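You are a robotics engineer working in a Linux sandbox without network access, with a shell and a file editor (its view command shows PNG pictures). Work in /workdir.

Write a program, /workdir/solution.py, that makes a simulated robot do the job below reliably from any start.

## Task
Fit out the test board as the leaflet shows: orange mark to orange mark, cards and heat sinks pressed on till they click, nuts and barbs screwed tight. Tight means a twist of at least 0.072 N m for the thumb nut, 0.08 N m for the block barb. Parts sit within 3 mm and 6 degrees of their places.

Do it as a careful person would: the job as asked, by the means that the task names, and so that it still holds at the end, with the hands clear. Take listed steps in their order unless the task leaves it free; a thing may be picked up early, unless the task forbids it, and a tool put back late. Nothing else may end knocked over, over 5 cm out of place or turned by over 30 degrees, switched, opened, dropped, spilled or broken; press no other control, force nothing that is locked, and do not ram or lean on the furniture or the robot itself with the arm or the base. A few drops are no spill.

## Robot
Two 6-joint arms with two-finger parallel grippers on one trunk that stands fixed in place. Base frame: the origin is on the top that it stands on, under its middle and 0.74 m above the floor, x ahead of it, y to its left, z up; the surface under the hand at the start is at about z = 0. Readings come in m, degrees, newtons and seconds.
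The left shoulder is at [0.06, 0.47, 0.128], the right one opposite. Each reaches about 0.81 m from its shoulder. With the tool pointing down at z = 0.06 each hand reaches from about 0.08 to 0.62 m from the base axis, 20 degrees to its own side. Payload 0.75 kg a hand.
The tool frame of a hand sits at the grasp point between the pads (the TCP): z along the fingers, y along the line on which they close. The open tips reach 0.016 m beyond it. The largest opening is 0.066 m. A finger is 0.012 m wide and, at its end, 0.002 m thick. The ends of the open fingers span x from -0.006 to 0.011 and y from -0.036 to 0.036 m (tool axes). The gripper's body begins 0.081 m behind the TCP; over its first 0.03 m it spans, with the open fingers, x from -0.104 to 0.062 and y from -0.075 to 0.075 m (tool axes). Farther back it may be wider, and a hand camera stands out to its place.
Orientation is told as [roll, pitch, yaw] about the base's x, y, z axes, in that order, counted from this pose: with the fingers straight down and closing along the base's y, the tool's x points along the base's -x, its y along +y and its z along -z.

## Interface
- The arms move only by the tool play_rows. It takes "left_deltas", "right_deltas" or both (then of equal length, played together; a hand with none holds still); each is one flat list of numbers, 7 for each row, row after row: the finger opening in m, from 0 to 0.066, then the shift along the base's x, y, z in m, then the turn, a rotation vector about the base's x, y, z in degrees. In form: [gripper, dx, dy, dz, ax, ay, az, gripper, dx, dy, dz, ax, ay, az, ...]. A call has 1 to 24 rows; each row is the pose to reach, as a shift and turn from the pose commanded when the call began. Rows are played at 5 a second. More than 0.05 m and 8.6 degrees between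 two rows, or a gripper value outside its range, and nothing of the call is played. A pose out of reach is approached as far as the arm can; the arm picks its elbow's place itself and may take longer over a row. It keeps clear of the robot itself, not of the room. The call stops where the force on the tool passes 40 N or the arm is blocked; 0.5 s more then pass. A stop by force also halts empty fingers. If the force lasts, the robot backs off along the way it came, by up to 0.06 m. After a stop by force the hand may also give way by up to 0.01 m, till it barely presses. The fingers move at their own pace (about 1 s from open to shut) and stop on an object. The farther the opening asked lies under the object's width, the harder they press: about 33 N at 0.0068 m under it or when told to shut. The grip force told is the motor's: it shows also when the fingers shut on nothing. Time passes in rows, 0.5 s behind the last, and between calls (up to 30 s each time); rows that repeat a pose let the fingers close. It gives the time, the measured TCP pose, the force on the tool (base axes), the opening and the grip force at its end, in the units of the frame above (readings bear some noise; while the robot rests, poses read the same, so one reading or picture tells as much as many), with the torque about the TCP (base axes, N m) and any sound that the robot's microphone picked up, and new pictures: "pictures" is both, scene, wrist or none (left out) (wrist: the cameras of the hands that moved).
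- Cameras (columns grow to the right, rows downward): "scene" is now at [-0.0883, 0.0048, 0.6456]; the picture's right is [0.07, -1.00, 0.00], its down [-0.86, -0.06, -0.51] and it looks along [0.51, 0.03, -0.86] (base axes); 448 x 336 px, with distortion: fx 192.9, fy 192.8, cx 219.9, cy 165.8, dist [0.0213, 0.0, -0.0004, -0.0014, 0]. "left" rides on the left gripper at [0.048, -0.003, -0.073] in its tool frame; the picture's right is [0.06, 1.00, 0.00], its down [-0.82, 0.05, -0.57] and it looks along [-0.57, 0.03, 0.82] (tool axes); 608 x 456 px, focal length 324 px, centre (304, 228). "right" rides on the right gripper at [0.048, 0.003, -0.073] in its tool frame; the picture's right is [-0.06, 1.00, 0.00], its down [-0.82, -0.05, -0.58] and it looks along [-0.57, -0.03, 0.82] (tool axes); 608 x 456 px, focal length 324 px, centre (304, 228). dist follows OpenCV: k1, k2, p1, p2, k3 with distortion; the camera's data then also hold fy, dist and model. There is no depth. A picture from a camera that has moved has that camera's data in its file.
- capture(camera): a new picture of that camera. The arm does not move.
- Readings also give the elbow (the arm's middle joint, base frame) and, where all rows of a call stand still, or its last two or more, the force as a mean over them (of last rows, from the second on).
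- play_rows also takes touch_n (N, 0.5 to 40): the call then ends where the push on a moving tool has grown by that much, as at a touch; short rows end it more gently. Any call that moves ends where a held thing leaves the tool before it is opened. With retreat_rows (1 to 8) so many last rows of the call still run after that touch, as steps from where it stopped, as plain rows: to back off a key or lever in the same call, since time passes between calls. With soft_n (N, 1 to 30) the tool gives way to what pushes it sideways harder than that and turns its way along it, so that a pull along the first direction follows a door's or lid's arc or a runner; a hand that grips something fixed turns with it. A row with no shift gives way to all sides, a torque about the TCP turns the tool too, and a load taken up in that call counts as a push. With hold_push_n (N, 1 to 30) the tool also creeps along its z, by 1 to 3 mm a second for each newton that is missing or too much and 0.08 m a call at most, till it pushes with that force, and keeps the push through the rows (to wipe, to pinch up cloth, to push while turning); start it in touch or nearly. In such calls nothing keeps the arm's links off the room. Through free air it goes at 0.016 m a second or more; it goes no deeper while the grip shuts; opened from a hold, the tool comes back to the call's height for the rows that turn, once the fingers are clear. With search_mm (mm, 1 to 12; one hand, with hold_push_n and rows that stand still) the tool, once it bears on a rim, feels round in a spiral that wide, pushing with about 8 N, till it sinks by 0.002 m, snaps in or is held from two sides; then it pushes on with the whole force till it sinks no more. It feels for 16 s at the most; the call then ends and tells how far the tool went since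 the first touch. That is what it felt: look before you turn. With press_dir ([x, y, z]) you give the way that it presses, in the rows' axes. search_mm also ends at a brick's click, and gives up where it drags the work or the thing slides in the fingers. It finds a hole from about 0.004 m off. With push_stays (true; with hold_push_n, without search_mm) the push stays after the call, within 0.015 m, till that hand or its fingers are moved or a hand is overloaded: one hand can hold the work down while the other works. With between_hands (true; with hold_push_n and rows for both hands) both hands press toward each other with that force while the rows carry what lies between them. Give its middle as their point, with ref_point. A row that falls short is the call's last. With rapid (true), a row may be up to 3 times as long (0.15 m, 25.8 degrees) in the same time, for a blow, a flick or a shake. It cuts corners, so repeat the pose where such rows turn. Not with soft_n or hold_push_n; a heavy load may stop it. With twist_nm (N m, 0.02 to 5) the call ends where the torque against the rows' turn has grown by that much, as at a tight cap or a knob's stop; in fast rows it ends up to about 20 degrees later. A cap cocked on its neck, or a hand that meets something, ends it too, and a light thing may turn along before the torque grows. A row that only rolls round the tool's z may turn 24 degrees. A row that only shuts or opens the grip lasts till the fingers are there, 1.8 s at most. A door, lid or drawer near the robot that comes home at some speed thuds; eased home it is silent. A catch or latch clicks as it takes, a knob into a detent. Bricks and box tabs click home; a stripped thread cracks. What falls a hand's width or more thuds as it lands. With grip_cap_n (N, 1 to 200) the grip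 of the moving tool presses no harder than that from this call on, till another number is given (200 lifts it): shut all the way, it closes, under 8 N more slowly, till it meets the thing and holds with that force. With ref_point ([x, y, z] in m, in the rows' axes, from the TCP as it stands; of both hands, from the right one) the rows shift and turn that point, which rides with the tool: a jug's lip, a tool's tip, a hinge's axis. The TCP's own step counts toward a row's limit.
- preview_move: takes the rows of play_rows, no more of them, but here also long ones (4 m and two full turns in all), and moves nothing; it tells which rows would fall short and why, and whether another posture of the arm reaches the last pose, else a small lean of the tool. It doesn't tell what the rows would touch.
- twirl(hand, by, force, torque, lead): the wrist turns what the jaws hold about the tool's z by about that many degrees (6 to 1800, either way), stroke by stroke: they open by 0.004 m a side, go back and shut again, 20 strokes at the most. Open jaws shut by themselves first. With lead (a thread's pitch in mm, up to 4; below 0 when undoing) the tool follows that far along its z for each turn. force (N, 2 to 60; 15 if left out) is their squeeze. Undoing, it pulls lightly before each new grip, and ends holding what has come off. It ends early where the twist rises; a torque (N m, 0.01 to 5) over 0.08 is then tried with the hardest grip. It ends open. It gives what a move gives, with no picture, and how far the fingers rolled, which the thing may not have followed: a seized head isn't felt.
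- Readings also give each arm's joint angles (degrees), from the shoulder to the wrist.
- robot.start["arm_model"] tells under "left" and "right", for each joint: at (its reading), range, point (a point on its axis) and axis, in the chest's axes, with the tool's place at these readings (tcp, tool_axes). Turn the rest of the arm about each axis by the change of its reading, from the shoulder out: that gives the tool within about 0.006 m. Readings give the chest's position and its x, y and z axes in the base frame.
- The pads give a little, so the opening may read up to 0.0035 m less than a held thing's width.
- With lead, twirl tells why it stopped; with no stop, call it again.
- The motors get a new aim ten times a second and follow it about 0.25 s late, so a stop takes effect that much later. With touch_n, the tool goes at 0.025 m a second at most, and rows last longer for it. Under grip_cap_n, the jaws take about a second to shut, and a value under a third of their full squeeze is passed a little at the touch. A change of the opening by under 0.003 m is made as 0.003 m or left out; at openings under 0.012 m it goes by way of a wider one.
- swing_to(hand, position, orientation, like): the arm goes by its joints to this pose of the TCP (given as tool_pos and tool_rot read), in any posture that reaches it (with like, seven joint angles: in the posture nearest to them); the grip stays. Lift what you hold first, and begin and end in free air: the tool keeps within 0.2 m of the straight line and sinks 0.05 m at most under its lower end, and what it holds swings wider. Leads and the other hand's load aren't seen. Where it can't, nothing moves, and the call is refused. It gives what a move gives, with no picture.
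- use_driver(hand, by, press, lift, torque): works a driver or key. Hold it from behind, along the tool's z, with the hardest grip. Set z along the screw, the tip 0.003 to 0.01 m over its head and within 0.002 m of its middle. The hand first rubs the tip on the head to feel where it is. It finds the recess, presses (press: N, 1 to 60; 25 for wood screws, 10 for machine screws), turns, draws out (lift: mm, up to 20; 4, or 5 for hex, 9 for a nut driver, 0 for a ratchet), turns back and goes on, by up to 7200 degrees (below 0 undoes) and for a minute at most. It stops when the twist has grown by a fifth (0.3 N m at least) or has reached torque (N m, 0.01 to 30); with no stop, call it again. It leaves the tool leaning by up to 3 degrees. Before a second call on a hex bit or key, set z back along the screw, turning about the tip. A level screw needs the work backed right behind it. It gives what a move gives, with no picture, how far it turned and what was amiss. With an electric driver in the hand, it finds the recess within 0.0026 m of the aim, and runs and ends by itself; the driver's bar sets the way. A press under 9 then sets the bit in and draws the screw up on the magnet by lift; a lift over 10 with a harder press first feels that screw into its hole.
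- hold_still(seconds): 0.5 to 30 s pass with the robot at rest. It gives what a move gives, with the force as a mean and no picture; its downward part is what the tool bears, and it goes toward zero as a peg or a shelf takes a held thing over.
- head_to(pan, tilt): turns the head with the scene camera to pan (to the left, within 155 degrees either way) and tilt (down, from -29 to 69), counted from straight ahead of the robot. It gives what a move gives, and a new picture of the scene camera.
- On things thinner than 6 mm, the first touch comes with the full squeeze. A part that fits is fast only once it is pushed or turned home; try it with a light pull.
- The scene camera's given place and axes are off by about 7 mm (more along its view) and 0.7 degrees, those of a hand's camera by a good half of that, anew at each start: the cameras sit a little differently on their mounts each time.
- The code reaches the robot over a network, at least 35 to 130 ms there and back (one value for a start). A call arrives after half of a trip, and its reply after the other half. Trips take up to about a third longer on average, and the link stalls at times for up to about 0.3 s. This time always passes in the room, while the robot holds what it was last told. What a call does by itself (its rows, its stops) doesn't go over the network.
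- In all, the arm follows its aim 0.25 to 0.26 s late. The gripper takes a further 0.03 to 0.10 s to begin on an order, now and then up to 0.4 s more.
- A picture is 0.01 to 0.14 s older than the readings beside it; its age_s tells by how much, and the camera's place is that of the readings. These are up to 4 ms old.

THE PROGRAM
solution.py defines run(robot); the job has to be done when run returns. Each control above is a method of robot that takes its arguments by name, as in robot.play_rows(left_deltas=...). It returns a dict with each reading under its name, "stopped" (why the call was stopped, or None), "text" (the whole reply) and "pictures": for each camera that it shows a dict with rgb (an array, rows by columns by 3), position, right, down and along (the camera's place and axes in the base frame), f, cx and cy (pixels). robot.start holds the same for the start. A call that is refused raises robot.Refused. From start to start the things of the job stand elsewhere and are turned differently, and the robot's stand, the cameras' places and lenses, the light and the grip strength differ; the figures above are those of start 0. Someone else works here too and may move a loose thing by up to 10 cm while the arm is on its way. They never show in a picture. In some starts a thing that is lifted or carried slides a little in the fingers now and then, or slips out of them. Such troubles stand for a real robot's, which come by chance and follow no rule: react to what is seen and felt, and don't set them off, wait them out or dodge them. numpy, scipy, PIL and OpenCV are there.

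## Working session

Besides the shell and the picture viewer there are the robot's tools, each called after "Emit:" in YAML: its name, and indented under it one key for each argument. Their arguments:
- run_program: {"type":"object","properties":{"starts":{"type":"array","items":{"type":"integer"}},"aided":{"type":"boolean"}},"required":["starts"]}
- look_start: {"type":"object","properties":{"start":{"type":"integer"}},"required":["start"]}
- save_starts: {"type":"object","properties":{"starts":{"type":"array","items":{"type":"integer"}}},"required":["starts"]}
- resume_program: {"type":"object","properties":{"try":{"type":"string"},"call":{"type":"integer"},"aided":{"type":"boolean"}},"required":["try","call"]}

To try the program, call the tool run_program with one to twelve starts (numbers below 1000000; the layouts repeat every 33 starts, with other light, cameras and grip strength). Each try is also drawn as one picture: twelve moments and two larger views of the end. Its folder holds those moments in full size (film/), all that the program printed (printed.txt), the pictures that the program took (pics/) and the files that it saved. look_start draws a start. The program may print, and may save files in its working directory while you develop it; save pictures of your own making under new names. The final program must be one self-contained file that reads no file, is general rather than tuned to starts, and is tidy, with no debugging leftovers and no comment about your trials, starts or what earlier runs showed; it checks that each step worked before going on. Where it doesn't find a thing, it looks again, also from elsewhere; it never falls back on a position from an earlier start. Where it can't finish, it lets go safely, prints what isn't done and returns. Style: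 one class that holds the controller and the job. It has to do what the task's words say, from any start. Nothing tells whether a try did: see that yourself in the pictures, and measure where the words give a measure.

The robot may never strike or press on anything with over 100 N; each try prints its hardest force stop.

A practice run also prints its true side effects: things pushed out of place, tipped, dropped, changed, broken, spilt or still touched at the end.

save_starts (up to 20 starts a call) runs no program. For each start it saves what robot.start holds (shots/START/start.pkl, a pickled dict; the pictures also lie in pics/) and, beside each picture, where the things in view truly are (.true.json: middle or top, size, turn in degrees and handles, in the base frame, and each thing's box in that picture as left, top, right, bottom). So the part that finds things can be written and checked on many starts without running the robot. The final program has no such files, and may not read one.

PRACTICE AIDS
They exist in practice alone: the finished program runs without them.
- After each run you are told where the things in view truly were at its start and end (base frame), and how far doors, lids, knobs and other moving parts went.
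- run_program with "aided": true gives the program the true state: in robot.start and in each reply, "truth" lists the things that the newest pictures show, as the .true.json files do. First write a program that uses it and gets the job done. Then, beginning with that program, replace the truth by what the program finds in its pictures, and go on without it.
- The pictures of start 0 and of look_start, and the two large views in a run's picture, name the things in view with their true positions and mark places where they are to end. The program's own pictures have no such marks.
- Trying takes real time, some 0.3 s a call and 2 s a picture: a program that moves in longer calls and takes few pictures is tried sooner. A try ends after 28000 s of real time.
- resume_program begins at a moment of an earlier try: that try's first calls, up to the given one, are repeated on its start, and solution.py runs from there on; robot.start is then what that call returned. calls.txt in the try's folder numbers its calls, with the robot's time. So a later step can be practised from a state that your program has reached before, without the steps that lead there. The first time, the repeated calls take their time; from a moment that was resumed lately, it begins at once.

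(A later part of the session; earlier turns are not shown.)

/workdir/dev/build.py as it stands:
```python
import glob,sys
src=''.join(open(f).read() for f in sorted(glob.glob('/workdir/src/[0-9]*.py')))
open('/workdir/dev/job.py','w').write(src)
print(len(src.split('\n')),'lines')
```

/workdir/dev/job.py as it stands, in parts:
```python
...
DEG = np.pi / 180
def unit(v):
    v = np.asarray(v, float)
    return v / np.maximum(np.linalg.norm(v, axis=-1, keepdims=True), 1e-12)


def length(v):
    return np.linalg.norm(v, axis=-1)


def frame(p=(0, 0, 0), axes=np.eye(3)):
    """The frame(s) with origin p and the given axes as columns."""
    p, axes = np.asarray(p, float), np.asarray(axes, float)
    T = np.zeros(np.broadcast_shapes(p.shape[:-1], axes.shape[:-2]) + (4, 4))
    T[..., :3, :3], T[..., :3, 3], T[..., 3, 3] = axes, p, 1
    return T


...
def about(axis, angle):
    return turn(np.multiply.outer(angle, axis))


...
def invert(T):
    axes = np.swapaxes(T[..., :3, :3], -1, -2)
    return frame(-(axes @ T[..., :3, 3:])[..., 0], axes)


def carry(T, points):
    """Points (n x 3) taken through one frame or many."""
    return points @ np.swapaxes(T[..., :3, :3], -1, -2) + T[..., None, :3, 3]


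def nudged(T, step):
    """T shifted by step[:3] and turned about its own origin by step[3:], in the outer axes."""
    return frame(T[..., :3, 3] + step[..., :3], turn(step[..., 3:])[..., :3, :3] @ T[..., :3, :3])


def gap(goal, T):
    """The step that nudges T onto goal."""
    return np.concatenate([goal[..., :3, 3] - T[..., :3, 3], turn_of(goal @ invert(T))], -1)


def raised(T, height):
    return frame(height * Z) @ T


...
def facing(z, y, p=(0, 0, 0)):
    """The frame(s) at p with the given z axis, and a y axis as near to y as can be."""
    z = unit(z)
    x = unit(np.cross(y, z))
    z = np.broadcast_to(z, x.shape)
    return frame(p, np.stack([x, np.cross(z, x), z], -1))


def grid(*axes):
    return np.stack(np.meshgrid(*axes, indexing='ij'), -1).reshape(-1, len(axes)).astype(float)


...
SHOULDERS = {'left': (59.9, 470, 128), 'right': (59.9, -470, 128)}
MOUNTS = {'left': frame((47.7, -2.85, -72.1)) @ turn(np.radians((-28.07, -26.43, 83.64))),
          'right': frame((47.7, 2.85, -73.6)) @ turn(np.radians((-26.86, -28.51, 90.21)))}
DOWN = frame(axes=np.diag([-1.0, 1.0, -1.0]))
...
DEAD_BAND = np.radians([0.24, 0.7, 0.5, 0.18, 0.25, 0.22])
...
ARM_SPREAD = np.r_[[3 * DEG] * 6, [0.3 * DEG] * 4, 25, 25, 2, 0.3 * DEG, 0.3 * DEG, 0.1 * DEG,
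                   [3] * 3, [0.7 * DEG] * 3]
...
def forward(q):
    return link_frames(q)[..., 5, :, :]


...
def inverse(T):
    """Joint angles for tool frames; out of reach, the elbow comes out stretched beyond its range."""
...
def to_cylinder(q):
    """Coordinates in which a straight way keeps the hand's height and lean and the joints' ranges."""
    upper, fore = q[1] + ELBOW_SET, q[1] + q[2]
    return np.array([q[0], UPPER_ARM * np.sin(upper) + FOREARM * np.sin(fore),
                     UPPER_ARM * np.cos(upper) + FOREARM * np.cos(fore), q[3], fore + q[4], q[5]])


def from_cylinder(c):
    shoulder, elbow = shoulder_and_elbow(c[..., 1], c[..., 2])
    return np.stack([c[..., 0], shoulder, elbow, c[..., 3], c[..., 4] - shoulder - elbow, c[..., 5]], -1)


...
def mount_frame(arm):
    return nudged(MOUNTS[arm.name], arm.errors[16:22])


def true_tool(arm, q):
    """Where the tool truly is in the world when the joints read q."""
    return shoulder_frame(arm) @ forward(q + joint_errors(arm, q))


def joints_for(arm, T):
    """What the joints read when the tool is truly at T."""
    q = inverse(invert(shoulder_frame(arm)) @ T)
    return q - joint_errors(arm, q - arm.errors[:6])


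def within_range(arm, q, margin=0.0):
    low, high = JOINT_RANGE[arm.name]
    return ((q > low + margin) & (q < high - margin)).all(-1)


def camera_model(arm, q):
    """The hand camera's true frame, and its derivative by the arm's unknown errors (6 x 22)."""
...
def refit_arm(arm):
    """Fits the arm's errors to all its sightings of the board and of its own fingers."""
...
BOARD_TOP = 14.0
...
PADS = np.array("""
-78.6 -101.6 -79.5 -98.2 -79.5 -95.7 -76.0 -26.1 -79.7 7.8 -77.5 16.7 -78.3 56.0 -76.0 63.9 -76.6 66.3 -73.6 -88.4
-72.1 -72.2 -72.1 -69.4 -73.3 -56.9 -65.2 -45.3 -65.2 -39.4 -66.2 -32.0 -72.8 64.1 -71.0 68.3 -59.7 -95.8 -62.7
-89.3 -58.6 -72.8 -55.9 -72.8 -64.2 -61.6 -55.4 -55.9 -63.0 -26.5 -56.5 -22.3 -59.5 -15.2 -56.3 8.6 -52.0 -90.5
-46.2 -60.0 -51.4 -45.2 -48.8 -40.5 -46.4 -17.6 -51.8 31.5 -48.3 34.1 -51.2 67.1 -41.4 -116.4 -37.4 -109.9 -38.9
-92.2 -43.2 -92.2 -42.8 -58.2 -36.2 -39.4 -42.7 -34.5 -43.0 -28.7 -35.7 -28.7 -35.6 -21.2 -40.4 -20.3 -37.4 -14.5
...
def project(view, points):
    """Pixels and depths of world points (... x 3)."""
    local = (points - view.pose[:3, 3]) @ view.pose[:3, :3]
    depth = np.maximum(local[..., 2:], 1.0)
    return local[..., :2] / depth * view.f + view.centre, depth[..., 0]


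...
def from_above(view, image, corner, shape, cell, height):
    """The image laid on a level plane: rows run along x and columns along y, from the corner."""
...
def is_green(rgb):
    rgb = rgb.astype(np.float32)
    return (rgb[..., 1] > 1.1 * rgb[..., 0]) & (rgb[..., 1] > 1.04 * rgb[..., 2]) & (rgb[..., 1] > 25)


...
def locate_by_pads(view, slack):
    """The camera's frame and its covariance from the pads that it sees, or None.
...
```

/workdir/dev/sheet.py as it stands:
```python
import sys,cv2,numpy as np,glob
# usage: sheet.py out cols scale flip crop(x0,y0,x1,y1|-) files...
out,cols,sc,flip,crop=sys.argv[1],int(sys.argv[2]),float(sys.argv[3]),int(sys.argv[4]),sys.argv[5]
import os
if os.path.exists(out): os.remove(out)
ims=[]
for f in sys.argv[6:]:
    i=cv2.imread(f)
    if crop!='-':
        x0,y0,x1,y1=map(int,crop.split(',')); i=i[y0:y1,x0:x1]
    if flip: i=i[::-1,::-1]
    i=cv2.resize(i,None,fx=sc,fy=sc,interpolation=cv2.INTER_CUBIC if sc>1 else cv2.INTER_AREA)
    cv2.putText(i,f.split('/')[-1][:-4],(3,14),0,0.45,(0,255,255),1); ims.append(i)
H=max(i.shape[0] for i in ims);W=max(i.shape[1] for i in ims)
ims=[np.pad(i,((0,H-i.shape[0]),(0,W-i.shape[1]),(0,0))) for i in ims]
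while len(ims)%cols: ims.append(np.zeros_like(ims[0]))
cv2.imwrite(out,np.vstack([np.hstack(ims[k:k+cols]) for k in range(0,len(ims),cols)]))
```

```bash
cd /workdir/src; df -h /workdir | tail -1
cat > 60_robot.py <<'E'


# ------------------------------------------------------------------------------------ the job

class Job:
    """The controller of both arms and the job that they do."""

    def __init__(self, robot):
        self.robot, self.reply = robot, robot.start
        self.random = np.random.default_rng(0)
        self.arms = [Record(name=name, shoulder=frame(place), errors=np.zeros(22), doubt=np.diag(ARM_SPREAD ** 2),
                            sightings=[], lag=np.zeros(6), opening=66.0, load=None, stray=np.zeros(6))
                     for name, place in SHOULDERS.items()]
        self.base = np.eye(4)
        self.read(robot.start)

    # -------------------------------------------------------------------------- readings and rows

    def call(self, control, **arguments):
        self.reply = getattr(self.robot, control)(**arguments)
        self.read(self.reply)
        return self.reply

    def read(self, reply):
        for arm in self.arms:
            if f'{arm.name}_tool_pos' in reply:
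                axes = Rotation.from_euler('xyz', reply[f'{arm.name}_tool_rot'], degrees=True).as_matrix()
                place = 1000 * np.array(reply[f'{arm.name}_tool_pos']) - SHOULDERS[arm.name]
                arm.q = inverse(frame(place, axes) @ DOWN)
                arm.width = 1000 * reply[f'{arm.name}_grip_width']
                arm.squeeze = reply[f'{arm.name}_gripper_force']
                arm.force = np.array(reply[f'{arm.name}_force'])

    def tool(self, arm):
        return true_tool(arm, arm.q)

    def play(self, arm, rows, opening=None, **options):
        """Plays rows of joint readings to reach. Each joint is led by the dead band of its friction."""
        arm.opening = arm.opening if opening is None else float(np.clip(opening, 0, 66))
        start, lag, anchor, aims = arm.q, arm.lag, arm.q, []
        led = np.zeros(6, bool)
        for q in rows:
            moving = np.abs(q - anchor) > 0.04 * DEG
            lag, anchor = np.where(moving, np.sign(q - anchor) * DEAD_BAND, lag), np.where(moving, q, anchor)
            led |= moving
            aims.append(q + lag)
        steps = gap(forward(np.array(aims)), forward(start + arm.lag))
        deltas = np.c_[np.full(len(aims), arm.opening / 1000), steps[:, :3] / 1000, steps[:, 3:] / DEG]
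        reply = self.call('play_rows', **{f'{arm.name}_deltas': deltas.ravel().tolist()}, pictures='none', **options)
        short = bool(reply['stopped']) or 'out of reach' in reply['text']
        arm.lag = np.where(led, lag, np.clip(lag + start - arm.q, -DEAD_BAND, DEAD_BAND))
        if short or 'hold_push_n' in options:
            arm.lag = np.zeros(6)
        return not short

    def follow(self, arm, way, speed=60.0, opening=None, rest=0, **options):
        """Moves along a way of joint readings at up to speed mm a row, easing off at its end."""
        way = np.vstack([arm.q, way])
        tools = forward(way)
        steps = gap(tools[1:], tools[:-1])
        cost = np.maximum(length(steps[:, :3]) / speed, length(steps[:, 3:]) / (min(speed / 3.5, 19) * DEG))
        clock = np.r_[0, np.cumsum(cost + 1e-9)]
        times = np.linspace(0, clock[-1], int(np.ceil(clock[-1] + 0.3)) + 1)[1:]
        if clock[-1] * speed > 40:
            times = np.r_[times[:-1] * (1 - 0.2 / len(times)), clock[-1] - 0.2 * times[0], clock[-1]]
        rows = np.stack([np.interp(np.r_[times, [clock[-1]] * rest], clock, joint) for joint in way.T], -1)
        if speed > 20:
            options['rapid'] = True
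        return all(self.play(arm, part, opening, **options) for part in np.array_split(rows, -(-len(rows) // 24)))

    def straight_way(self, arm, start, goal):
        step = gap(goal, start)
        count = int(max(length(step[:3]) / 6, length(step[3:]) / (4 * DEG))) + 2
        return joints_for(arm, nudged(start, np.linspace(0, 1, count)[1:, None] * step))

    def arc_way(self, start, goal):
        a, b = to_cylinder(start), to_cylinder(goal)
        count = int(np.max(np.abs(b - a) / (1.5 * DEG, 12, 12, 4 * DEG, 4 * DEG, 6 * DEG))) + 2
        return from_cylinder(np.linspace(a, b, count)[1:])

    def slide(self, arm, goal, speed=20.0, **options):
        """Takes the tool straight to the goal."""
        return self.follow(arm, self.straight_way(arm, self.tool(arm), goal), speed, **options)

    def set_fingers(self, arm, opening, **options):
        return self.play(arm, [arm.q], opening, **options)

    # -------------------------------------------------------------------------- pictures

    def shoot(self, camera):
        picture = self.call('capture', camera=camera)['pictures'][camera]
        pose = facing(picture['along'], picture['down'], 1000 * np.array(picture['position']))
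        return Record(rgb=np.ascontiguousarray(picture['rgb'], np.uint8), pose=pose, f=picture['f'], arm=None,
                      centre=np.array([picture['cx'], picture['cy']]) - 0.5)

    def look(self, arm):
        """A picture of the hand's camera. Where it shows the board, the arm's model learns from it."""
        view = self.shoot(arm.name)
        view.arm, view.width = arm, arm.width
        view.q = inverse(frame(-np.array(SHOULDERS[arm.name])) @ view.pose @ invert(MOUNTS[arm.name]))
        view.pose, slope = camera_model(arm, view.q)
        spread = np.sqrt(np.diag(slope @ arm.doubt @ slope.T))
        slack = float(np.clip(np.ceil(3 * (length(spread[:2]) + 250 * length(spread[3:]))), 7, 60))
        pixels, depth = project(view, np.c_[PADS, np.full(len(PADS), BOARD_TOP)])
        seen = ((pixels > 0) & (pixels < view.rgb.shape[1::-1])).all(1) & (depth < 380)
        found = locate_by_pads(view, slack) if seen.sum() > 25 else None
        view.on_board = found is not None
        if found:
            weight = np.linalg.inv(found[1] + np.diag(np.r_[[0.15] * 3, [0.03 * DEG] * 3] ** 2))
            arm.sightings.append((view.q, found[0], weight))
            refit_arm(arm)
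            view.pose = camera_model(arm, view.q)[0]
            own, model = np.linalg.inv(found[1]), np.diag(np.r_[[0.3] * 3, [0.06 * DEG] * 3] ** -2.0)
            view.pose = nudged(view.pose, np.linalg.solve(own + model, own @ gap(found[0], view.pose)))
        view.tool = view.pose @ invert(mount_frame(arm))
        return view

    def find_board(self):
        """Sets the world frame roughly, by the green board in the scene camera's picture."""
        for pan in (0, 20, -20):
            self.call('head_to', pan=pan, tilt=58)
            view = self.shoot('scene')
            top = from_above(view, view.rgb, (50, -350), (110, 190), 4, BOARD_TOP)
            green = cv2.morphologyEx(is_green(top).astype(np.uint8), cv2.MORPH_OPEN, np.ones((2, 2)))
            green = cv2.morphologyEx(green, cv2.MORPH_CLOSE, np.ones((7, 7)))
            share = cv2.blur(green.astype(np.float32), (61, 57), borderType=cv2.BORDER_CONSTANT)
            if share.max() > 0.35:
                middle = np.argwhere(share > 0.97 * share.max()).mean(0) * 4 + (50, -350)
                self.base = frame((31 - middle[0], -middle[1], 0))
                for arm in self.arms:
                    arm.shoulder = self.base @ frame(SHOULDERS[arm.name])
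                return True
        return False

    def camera_at(self, arm, spot, direction, roll, distance, row=120):
        """Tool frames that show the spots in the picture's free upper part, seen along the directions."""
        ray = mount_frame(arm)[:3, :3] @ unit((0, row - 228, 324))
        sight = facing(direction, about(Z, roll)[..., :3, 1], spot - np.asarray(distance)[..., None] * unit(direction))
        return sight @ invert(facing(ray, Y, mount_frame(arm)[:3, 3]))

    def calibrate(self, arm):
        """Looks at the board from the places that tell most about the arm's errors."""
        n, draw = 900, self.random.uniform
        spots = np.c_[draw(-20, 70, n), draw(-70, 70, n), np.full(n, BOARD_TOP)]
        tools = self.camera_at(arm, spots, np.c_[draw(-0.8, 0.8, (n, 2)), -np.ones(n)], draw(-np.pi, np.pi, n),
                               draw(215, 290, n))
        q = joints_for(arm, tools)
        q = q[within_range(arm, q, 4 * DEG) & self.is_free(arm, tools, margin=35)][:150]
        slopes = np.array([camera_model(arm, row)[1] for row in q]) / np.r_[[0.3] * 3, [0.06 * DEG] * 3][:, None]
        for _ in range(16):
            gain = np.linalg.slogdet(np.eye(6) + slopes @ arm.doubt @ slopes.transpose(0, 2, 1))[1]
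            best = np.argmax(gain - 0.5 * np.abs(q - arm.q).max(1))
            self.travel(arm, q[best], rest=1)
            self.look(arm)
            q, slopes = np.delete(q, best, 0), np.delete(slopes, best, 0)
            if len(arm.sightings) >= 8:
                return True
        return False

    def park(self, arm):
        side = 1 if arm.name == 'left' else -1
        return self.travel(arm, inverse(frame((215, -30 * side, 70)) @ DOWN))
E
cat > ../dev/x_base.py <<'E'
import sys,time,pickle,os; sys.path.insert(0,'/workdir/dev')
from job import *
np.set_printoptions(precision=2,suppress=True,linewidth=190)
class Logged(Job):
    def __init__(s,robot):
        sys.stdout=open('out.txt','w',buffering=1); os.makedirs('w',exist_ok=True)
        s.n=0; s.tag=''; s.things={}; s.moves=[]; s.t0=time.time(); super().__init__(robot); s.note(robot.start)
    def note(s,r):
        s.truth=r.get('truth') or []
        for t in s.truth:
            c=np.array(t['centre'])*1000
            for k in list(s.things):
                if k[0]==t['name'] and length(c-k[1:])<5: del s.things[k]
            s.things[(t['name'],*c)]=t
    def call(s,control,**a):
        r=super().call(control,**a); s.n+=1; s.note(r)
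        extra=[l for l in r['text'].split('\n') if l and not l.startswith(('t:','left_','right_','chest','head pan','left joints','right joints','truth'))]
        if control not in('capture','head_to') and extra: print(' ',s.n,control,r.get('t'),'|'.join(extra)[:400])
        return r
    def play(s,arm,rows,opening=None,**o):
        q0,l0=arm.q,arm.lag; ok=super().play(arm,rows,opening,**o); s.moves.append((s.n,arm.name,q0,l0,np.array(rows),arm.q,arm.lag,arm.force,ok,o)); return ok
    def look(s,arm):
        v=super().look(arm); cv2.imwrite('w/%03d.png'%s.n,v.rgb[:,:,::-1])
        pickle.dump(dict(n=s.n,tag=s.tag,arm=arm.name,q=v.q,pose=v.pose,tool=v.tool,width=v.width,f=v.f,on_board=v.on_board,truth=s.truth),open('w/%03d.pkl'%s.n,'wb'))
        return v
    def save(s):
        pickle.dump(dict(arms=[{k:v for k,v in vars(a).items() if k!='load'} for a in s.arms],base=s.base,moves=s.moves,things=s.things),open('state.pkl','wb'))
        print('done',s.n,'calls',time.time()-s.t0,'s real',time.process_time(),'s cpu')
E
cat > ../solution.py <<'E'
import sys; sys.path.insert(0,'/workdir/dev')
from x_base import *
PTS=np.vstack([grid([-6,11],[-36,36],[16]),grid([-104,62],[-75,0,75],[-81]),grid([75],[-20,20],[-60]),grid([-30,25],[-55,55],[-40])])
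class X(Logged):
    def is_free(s,arm,tools,margin=0,low=62):
        P=carry(invert(s.base)@tools,PTS); x,y,z=np.moveaxis(P,-1,0)
        return ((z>low+margin)&(z>(x-470)*1.4+margin)&((length(np.stack([x+20,y],-1))>110+margin))&(y<700)&((y>-430)|(z>120))&((x>130)|(np.abs(y)<340)|(z>300))).all(-1)
    def travel(s,arm,q,**o):
        a,b=s.tool(arm),true_tool(arm,q); way=[]; q0=arm.q
        if a[2,3]<110: w=s.straight_way(arm,a,raised(a,110-a[2,3])); w=w[within_range(arm,w,-3*DEG)]; way+=list(w); q0=way[-1] if way else q0
        if b[2,3]<110:
            w=s.straight_way(arm,b,raised(b,110-b[2,3])); w=w[within_range(arm,w,-3*DEG)][::-1]; w=np.vstack([w,q])
        else: w=q[None]
        return s.follow(arm,np.vstack(way+[s.arc_way(q0,w[0]),w]),**o)
    def close(s,arm,spot,k,dist,low,tilt=1.0,rows=(110,)):
        n=1500; d=s.random.uniform; D=unit(np.c_[d(-tilt,tilt,(n,2)),-np.ones(n)])
        T=s.camera_at(arm,np.array(spot,float),D,d(-np.pi,np.pi,n),d(dist,dist*1.15,n),row=rows[0]); q=joints_for(arm,T)
        ok=within_range(arm,q,3*DEG)&s.is_free(arm,T,low=low); q,D=q[ok],D[ok]
        if len(q)<5: return False
        pick=[np.argmin(D[:,2])]
        while len(pick)<k: pick.append(np.argmax(np.min(length(D[:,None]-D[pick]),1)-0.08*np.abs(q[:,5]-q[pick[-1],5])))
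        for i in sorted(pick,key=lambda i:q[i,5]*(1 if arm.q[5]<0 else -1)): s.travel(arm,q[i],rest=1); s.look(arm)
        return True
def run(robot):
    j=X(robot); L,R=j.arms
    try:
        for a in j.arms: j.park(a)
        print(j.find_board(),j.base[:3,3]); 
        for a in j.arms:
            j.tag='cal'; print(j.calibrate(a),j.n,a.errors[:10]/DEG,a.errors[10:13],a.errors[16:19]); j.park(a)
            j.tag='fingers'
            j.travel(a,joints_for(a,j.base@frame((300,400 if a is L else -330,200))@about(Z,np.pi)@DOWN))
            for w in (66,54,42,30,18,66): j.set_fingers(a,w); j.set_fingers(a,w); j.look(a)
            j.park(a)
        off=np.mean([a.errors[10:13] for a in j.arms],0); j.base=frame(off*(1,1,0))@j.base; print('base',j.base[:3,3])
        mode=int(os.getcwd().split('start')[-1])
        if mode==0:
            for name,p in dict(socket=(0,0,16),stud=(44,40,35),post=(93,85,20),narrow=(-69,0,18),slot=(138,10,22),mem_near=(-68,88,22),mem_far=(72,88,22),rack_near=(-75,230,25),rack_far=(55,230,25),holder=(123,257,15)).items():
                j.tag=name; print(name,j.close(L,p,5,140 if name!='holder' else 190,62),j.n)
            j.park(L)
            for name,p in dict(tray=(0,-240,10),post2=(94,-48,20),neigh=(0,-430,10)).items():
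                j.tag=name; print(name,j.close(R,p,4,170 if name=='post2' else 250,62),j.n)
        else:
            if mode==33:
                j.tag='gripper'
                for roll in (0,90,180,-90):
                    T=frame((0,-40,130))@about(Z,(roll+60)*DEG)@DOWN; q=joints_for(R,T)
                    if not within_range(R,q,-6*DEG): print('no',roll,q/DEG); continue
                    j.travel(R,q)
                    Tl=j.camera_at(L,np.array([0,-40,190.]),np.array([0,-1,-0.15]),-np.pi/2,np.array(260.),row=170)
                    if Tl[2,0]>0: pass
                    ql=joints_for(L,Tl); print(ql/DEG)
                    if within_range(L,ql): j.travel(L,ql,rest=1)
                    for w in (66,15):
                        j.set_fingers(R,w); j.set_fingers(R,w); j.look(L); pickle.dump((j.tool(R),R.width),open('w/%03d.other'%j.n,'wb'))
                j.park(L); j.set_fingers(R,66); j.park(R)
            done=set()
            for key,t in sorted(j.things.items(),key=lambda k:k[0][2]):
                kind=(t['name'],t['tilt']>45)
                if kind in done or t['name']=='memory stick': continue
                p=carry(j.base,np.array([key[1:]]))[0]; a=L if key[2]>0 else R
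                if a is L and R.q[0]>0.3: j.park(R)
                j.tag=t['name']; ok=j.close(a,p,6,125 if max(t['size'])<0.08 else 165,32 if abs(p[1])>130 and not 140<p[1]<330 else 55,tilt=1.3); print(kind,ok,j.n)
                if ok: done.add(kind)
    finally: j.save()
E
cd ..; python3 dev/build.py; python3 - <<'E'
import sys; sys.path.insert(0,'/workdir/dev')
from job import *
import pickle
st=pickle.load(open('/workdir/shots/0/start.pkl','rb'))
class Rb: start=st
j=Job(Rb); L,R=j.arms; print(L.q/DEG,R.q/DEG)
for a in j.arms: a.shoulder=frame((-304,-28,0))@a.shoulder
for roll in (0,90,180,-90):
    T=j.camera_at(L,np.array([0,-40,190.]),np.array([0,-1,-0.15]),roll*DEG,np.array(260.),row=170); print(roll,np.round(T[:3],2).tolist(),joints_for(L,T)/DEG)
E
```

```text
/dev/vda        252G  2.5G   79G   4% /
533 lines
[-37.46661625  -4.93226446  82.32717053   0.11439921 103.4462626
 -37.43768972] [ 55.2294145   36.42682738  35.08415823   0.2070171  109.60331586
  54.99138839]
0 [[-0.91, 0.0, -0.42, 12.92], [0.42, 0.12, -0.9, 132.65], [0.05, -0.99, -0.11, 215.2]] [-20.80353146  11.7046883  113.31243001 -82.30381024  89.78478861
  32.24810987]
90 [[-0.01, -1.0, 0.02, -0.69], [0.28, -0.03, -0.96, 134.46], [0.96, -0.0, 0.28, 203.1]] [ -25.90246731   11.90195356  139.11534679 -121.42677622   91.91585433
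  -25.30221123]
180 [[0.91, -0.0, 0.42, -12.92], [0.41, -0.17, -0.89, 132.44], [0.07, 0.98, -0.16, 216.56]] [ -41.71515155  -18.83023204  146.4703328  -138.05910238   35.35833101
 -118.17003712]
-90 [[0.01, 1.0, -0.02, 0.69], [0.55, -0.03, -0.83, 130.63], [-0.83, -0.0, -0.55, 228.66]] [-30.13457938 -10.50861348 119.00615837 -61.63923361  56.4163142
  90.78053302]
```

Emit:
run_program:
  starts: [0,33,4]
  aided: true

```text
start 0: the program ran to its end; ended at 225 s after 203 calls; force stops 0; side effects: none; picture: runs/011_start0/film.png
truly, at the start (base frame, m): processor middle [0.243, -0.183, 0.016], turned 0.0 degrees; water block middle [0.416, -0.236, 0.014], turned -174.0 degrees; mounting spring middle [0.43, -0.151, 0.009], turned -143.0 degrees; narrow heat sink middle [0.298, 0.428, 0.007], turned 167.0 degrees; long heat sink middle [0.055, 0.15, 0.007], turned 35.0 degrees; square heat sink middle [0.487, 0.466, 0.008], turned -48.0 degrees; thumb nut middle [0.193, 0.047, 0.008], turned 87.0 degrees; thumb nut middle [0.136, -0.098, 0.008], turned 3.0 degrees; thumb nut middle [0.068, -0.311, 0.008], turned -9.0 degrees; thumb nut middle [0.069, -0.225, 0.008], turned 89.0 degrees; block barb middle [0.317, -0.274, 0.014], turned -47.0 degrees; block barb middle [0.564, -0.176, 0.01], turned 1.0 degrees; memory stick middle [0.295, 0.308, 0.022], turned -90.0 degrees; memory stick middle [0.295, 0.276, 0.022], turned -90.0 degrees; memory stick middle [0.295, 0.244, 0.022], turned 90.0 degrees; memory stick middle [0.295, 0.212, 0.022], turned -90.0 degrees
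truly, at the end (base frame, m): processor middle [0.243, -0.183, 0.016], turned 0.0 degrees; water block middle [0.416, -0.236, 0.014], turned -174.0 degrees; mounting spring middle [0.15, -0.036, 0.009], turned 117.0 degrees; mounting spring middle [0.169, -0.135, 0.009], turned 48.0 degrees; mounting spring middle [0.147, 0.039, 0.009], turned -166.0 degrees; mounting spring middle [0.43, -0.151, 0.009], turned -143.0 degrees; narrow heat sink middle [0.298, 0.428, 0.007], turned 167.0 degrees; long heat sink middle [0.055, 0.15, 0.007], turned 35.0 degrees; square heat sink middle [0.487, 0.466, 0.008], turned -48.0 degrees; thumb nut middle [0.193, 0.047, 0.008], turned 87.0 degrees; thumb nut middle [0.136, -0.098, 0.008], turned 3.0 degrees; thumb nut middle [0.068, -0.311, 0.008], turned -9.0 degrees; thumb nut middle [0.069, -0.225, 0.008], turned 89.0 degrees; block barb middle [0.317, -0.274, 0.014], turned -47.0 degrees; block barb middle [0.564, -0.176, 0.01], turned 1.0 degrees; memory stick middle [0.295, 0.308, 0.022], turned -90.0 degrees

start 33: the program ran to its end; ended at 251 s after 214 calls; force stops 0; side effects: none; picture: runs/011_start33/film.png
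truly, at the start (base frame, m): processor middle [0.243, -0.183, 0.016], turned 0.0 degrees; water block middle [0.416, -0.236, 0.014], turned -174.0 degrees; mounting spring middle [0.15, -0.036, 0.009], turned 117.0 degrees; mounting spring middle [0.43, -0.151, 0.009], turned -143.0 degrees; narrow heat sink middle [0.298, 0.428, 0.007], turned 167.0 degrees; long heat sink middle [0.055, 0.15, 0.007], turned 35.0 degrees; square heat sink middle [0.487, 0.466, 0.008], turned -48.0 degrees; thumb nut middle [0.193, 0.047, 0.008], turned 87.0 degrees; thumb nut middle [0.136, -0.098, 0.008], turned 3.0 degrees; thumb nut middle [0.068, -0.311, 0.008], turned -9.0 degrees; thumb nut middle [0.069, -0.225, 0.008], turned 89.0 degrees; block barb middle [0.317, -0.274, 0.014], turned -47.0 degrees; block barb middle [0.564, -0.176, 0.01], turned 1.0 degrees; memory stick middle [0.295, 0.308, 0.022], turned -90.0 degrees; memory stick middle [0.295, 0.276, 0.022], turned -90.0 degrees; memory stick middle [0.295, 0.244, 0.022], turned 90.0 degrees
truly, at the end (base frame, m): processor middle [0.243, -0.183, 0.016], turned 0.0 degrees; water block middle [0.416, -0.236, 0.014], turned -174.0 degrees; narrow heat sink middle [0.298, 0.428, 0.007], turned 167.0 degrees; long heat sink middle [0.055, 0.15, 0.007], turned 35.0 degrees; square heat sink middle [0.487, 0.466, 0.008], turned -48.0 degrees; thumb nut middle [0.193, 0.047, 0.008], turned 87.0 degrees; thumb nut middle [0.136, -0.098, 0.008], turned 3.0 degrees; thumb nut middle [0.068, -0.311, 0.008], turned -9.0 degrees; thumb nut middle [0.069, -0.225, 0.008], turned 89.0 degrees; block barb middle [0.317, -0.274, 0.014], turned -47.0 degrees; block barb middle [0.564, -0.176, 0.01], turned 1.0 degrees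; memory stick middle [0.295, 0.308, 0.022], turned -90.0 degrees; memory stick middle [0.295, 0.276, 0.022], turned -90.0 degrees; memory stick middle [0.295, 0.244, 0.022], turned 90.0 degrees; memory stick middle [0.295, 0.212, 0.022], turned -90.0 degrees; graphics card middle [0.499, 0.262, 0.008], turned -87.0 degrees

start 4: the program ran to its end; ended at 221 s after 189 calls; force stops 0; side effects: none; picture: runs/011_start4/film.png
truly, at the start (base frame, m): processor middle [0.281, -0.18, 0.014], turned -18.0 degrees; water block middle [0.457, -0.202, 0.014], turned 100.0 degrees; narrow heat sink middle [0.245, 0.508, 0.007], turned 52.0 degrees; long heat sink middle [0.348, 0.469, 0.007], turned 133.0 degrees; square heat sink middle [0.105, 0.261, 0.008], turned -66.0 degrees; thumb nut middle [0.163, -0.104, 0.008], turned -95.0 degrees; thumb nut middle [0.144, 0.03, 0.008], turned -61.0 degrees; thumb nut middle [0.485, -0.065, 0.008], turned 0.0 degrees; block barb middle [0.425, -0.132, 0.01], turned -129.0 degrees; block barb middle [0.267, -0.312, 0.014], turned 149.0 degrees; memory stick middle [0.295, 0.308, 0.022], turned -90.0 degrees; memory stick middle [0.295, 0.276, 0.022], turned -90.0 degrees; memory stick middle [0.295, 0.244, 0.022], turned 90.0 degrees; memory stick middle [0.295, 0.212, 0.022], turned -90.0 degrees; graphics card middle [0.427, 0.285, 0.036], turned -90.0 degrees; leaflet middle [0.62, 0.091, 0.133], turned -92.0 degrees
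truly, at the end (base frame, m): processor middle [0.281, -0.18, 0.014], turned -18.0 degrees; water block middle [0.457, -0.202, 0.014], turned 100.0 degrees; mounting spring middle [0.517, -0.302, 0.009], turned -52.0 degrees; narrow heat sink middle [0.245, 0.508, 0.007], turned 52.0 degrees; long heat sink middle [0.348, 0.469, 0.007], turned 133.0 degrees; square heat sink middle [0.105, 0.261, 0.008], turned -66.0 degrees; thumb nut middle [0.166, 0.102, 0.008], turned 94.0 degrees; thumb nut middle [0.163, -0.104, 0.008], turned -95.0 degrees; thumb nut middle [0.144, 0.03, 0.008], turned -61.0 degrees; block barb middle [0.425, -0.132, 0.01], turned -129.0 degrees; block barb middle [0.267, -0.312, 0.014], turned 149.0 degrees; memory stick middle [0.295, 0.308, 0.022], turned -90.0 degrees; memory stick middle [0.295, 0.276, 0.022], turned -90.0 degrees; memory stick middle [0.296, 0.245, 0.022], turned 90.0 degrees; memory stick middle [0.295, 0.212, 0.022], turned -90.0 degrees; graphics card middle [0.478, 0.277, 0.023], turned -88.0 degrees
```

```bash
cd /workdir; cat runs/011_start0/out.txt runs/011_start33/out.txt runs/011_start4/out.txt | cut -c1-220
```

```text
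True [-301.    -35.71    0.  ]
True 20 [-0.48 -0.16  0.16  1.82  1.36 -1.37 -0.    0.31  0.12  0.15] [3.94 9.54 1.79] [0.22 0.27 3.96]
True 57 [ 1.6  -0.67  0.02 -5.17 -0.07 -1.93  0.04 -0.29 -0.08  0.  ] [-3.08 14.56 -1.58] [ 3.05 -3.37 -1.24]
base [-300.57  -23.66    0.  ]
socket True 88
stud True 98
post True 108
narrow True 118
slot True 128
mem_near True 138
mem_far True 148
  149 play_rows 163.5 the left upper arm leant on something, up to 82 N|hardest press of base, trunk or arm so far: 66 N|stops so far: 1|stopped in row 11 (left hand): the arm was blocked (upper arm on something outside)
  151 play_rows 166.1 the left upper arm leant on something, up to 13 N|hardest press of base, trunk or arm so far: 66 N|stops so far: 1
  153 play_rows 167.9 hardest press of base, trunk or arm so far: 66 N|stops so far: 1
  155 play_rows 170.5 hardest press of base, trunk or arm so far: 66 N|stops so far: 1
  157 play_rows 172.2 hardest press of base, trunk or arm so far: 66 N|stops so far: 1
rack_near True 158
  159 play_rows 173.8 hardest press of base, trunk or arm so far: 66 N|stops so far: 1
  161 play_rows 175.8 hardest press of base, trunk or arm so far: 66 N|stops so far: 1
  163 play_rows 178.0 hardest press of base, trunk or arm so far: 66 N|stops so far: 1
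  165 play_rows 180.1 hardest press of base, trunk or arm so far: 66 N|stops so far: 1
  167 play_rows 182.9 hardest press of base, trunk or arm so far: 66 N|stops so far: 1
rack_far True 168
  169 play_rows 185.4 hardest press of base, trunk or arm so far: 66 N|stops so far: 1
  171 play_rows 187.7 hardest press of base, trunk or arm so far: 66 N|stops so far: 1
  173 play_rows 189.9 hardest press of base, trunk or arm so far: 66 N|stops so far: 1
  175 play_rows 193.4 hardest press of base, trunk or arm so far: 66 N|stops so far: 1
  177 play_rows 195.4 hardest press of base, trunk or arm so far: 66 N|stops so far: 1
holder True 178
  179 play_rows 197.8 hardest press of base, trunk or arm so far: 66 N|stops so far: 1
  180 play_rows 199.8 hardest press of base, trunk or arm so far: 66 N|stops so far: 1
  182 play_rows 201.6 hardest press of base, trunk or arm so far: 66 N|stops so far: 1
  184 play_rows 203.5 hardest press of base, trunk or arm so far: 66 N|stops so far: 1
  186 play_rows 206.3 hardest press of base, trunk or arm so far: 66 N|stops so far: 1
tray True 187
  188 play_rows 208.9 hardest press of base, trunk or arm so far: 66 N|stops so far: 1
  190 play_rows 211.0 hardest press of base, trunk or arm so far: 66 N|stops so far: 1
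  192 play_rows 213.4 hardest press of base, trunk or arm so far: 66 N|stops so far: 1
  194 play_rows 215.3 hardest press of base, trunk or arm so far: 66 N|stops so far: 1
post2 True 195
  196 play_rows 218.8 hardest press of base, trunk or arm so far: 66 N|stops so far: 1
  198 play_rows 220.7 hardest press of base, trunk or arm so far: 66 N|stops so far: 1
  200 play_rows 223.3 hardest press of base, trunk or arm so far: 66 N|stops so far: 1
  202 play_rows 225.2 hardest press of base, trunk or arm so far: 66 N|stops so far: 1
neigh True 203
done 203 calls 370.3794436454773 s real 5.368156127 s cpu
True [-298.47  -35.87    0.  ]
True 20 [-0.47 -0.57  1.03  1.77  1.42 -1.73 -0.02 -0.64 -0.1  -0.09] [2.03 9.31 0.44] [-2.77 -1.42  3.02]
  46 play_rows 55.6 right hand out of reach, approached as far as the arm can: row 12 (row 12: the arm is stretched; short by 0.005 m and 4.0 degrees)
True 57 [ 1.64 -0.42  0.13 -5.18 -0.17 -2.    0.04 -0.33  0.08 -0.05] [-5.33 14.71 -0.72] [ 0.36 -3.21 -1.09]
base [-300.12  -23.85    0.  ]
[-29.81 -11.51 119.89 -63.33  54.82  92.48]
[-29.81 -11.51 119.89 -63.33  54.82  92.48]
no 180 [  60.1    32.96   60.41    4.86   86.97 -176.25]
[-29.81 -11.51 119.89 -63.33  54.82  92.48]
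('thumb nut', False) False 105
('block barb', True) True 117
('water block', False) True 129
('thumb nut', False) True 141
('processor', False) True 153
('mounting spring', False) True 165
('thumb nut', True) False 166
('long heat sink', False) True 178
('graphics card', True) True 190
('narrow heat sink', True) True 202
('square heat sink', False) True 214
done 214 calls 395.6443271636963 s real 4.196103968 s cpu
True [-300.2  -38.8    0. ]
True 20 [-0.58  0.29 -0.05  1.73  0.71  2.48 -0.03 -0.14 -0.04  0.01] [-0.62 12.65  0.27] [-1.11 -3.8  -0.52]
  46 play_rows 56.4 right hand out of reach, approached as far as the arm can: row 11 (row 11: the arm is stretched; short by 0.005 m and 5.0 degrees)
True 59 [-0.21  0.14 -1.    0.79 -0.85  2.91 -0.1   0.45  0.21  0.45] [-8.2  13.75 -3.25] [-5.08  1.82  2.24]
base [-304.61  -25.6     0.  ]
('silver bent tube', False) True 92
('block barb', True) True 104
('mounting spring', False) True 116
('water block', False) True 128
('processor', False) True 140
('thumb nut', False) False 140
('thumb nut', False) False 140
('thumb nut', False) False 141
('leaflet', False) True 153
('thumb nut', False) False 153
('square heat sink', False) False 153
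('graphics card', False) True 165
  170 play_rows 201.6 the left forearm leant on something, up to 32 N|stops so far: 1|stopped in row 6 (left hand): the arm was blocked; the commanded pose is now the measured one
  172 play_rows 202.6 the left forearm leant on something, up to 39 N|stops so far: 2|stopped in row 2 (left hand): the arm was blocked; the commanded pose is now the measured one
  174 play_rows 204.8 stops so far: 2
  176 play_rows 207.5 stops so far: 2
('long heat sink', False) True 177
  178 play_rows 210.0 stops so far: 2
  180 play_rows 212.1 stops so far: 2
  182 play_rows 213.6 the left forearm leant on something, up to 29 N|stops so far: 3|stopped in row 4 (left hand): the arm was blocked (forearm on something outside); the commanded pose is now the measured one
  184 play_rows 215.9 stops so far: 3
  186 play_rows 218.0 stops so far: 3
  188 play_rows 220.5 stops so far: 3
('narrow heat sink', True) True 189
done 189 calls 357.58180141448975 s real 4.133983556 s cpu
```

View /workdir/runs/011_start4/film.png

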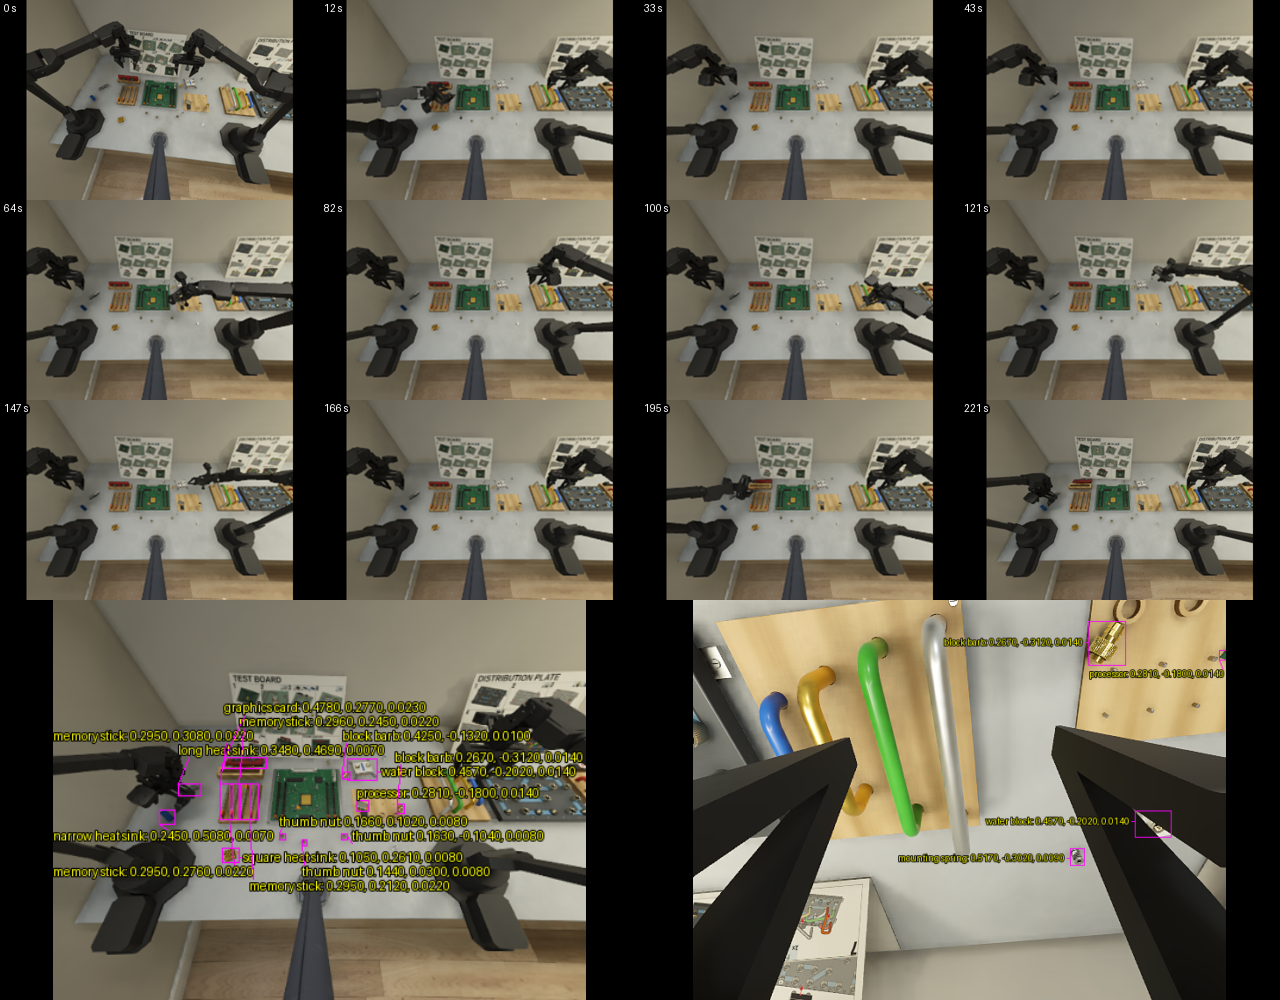

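```bash
cd /workdir; ls runs/011_start0/w/*.png | wc -l; python3 dev/sheet.py v/a.png 4 0.8 0 - $(ls runs/011_start33/w/*.png | awk -F/ '{n=$4+0} n>=80 && n<=104'); python3 dev/sheet.py v/b.png 6 1.5 0 200,30,410,220 $(ls runs/011_start33/w/*.png | awk -F/ '{n=$4+0} (n>=106 && n<=117)||(n>=130&&n<=165)||(n>190)')
```

```text
90
```

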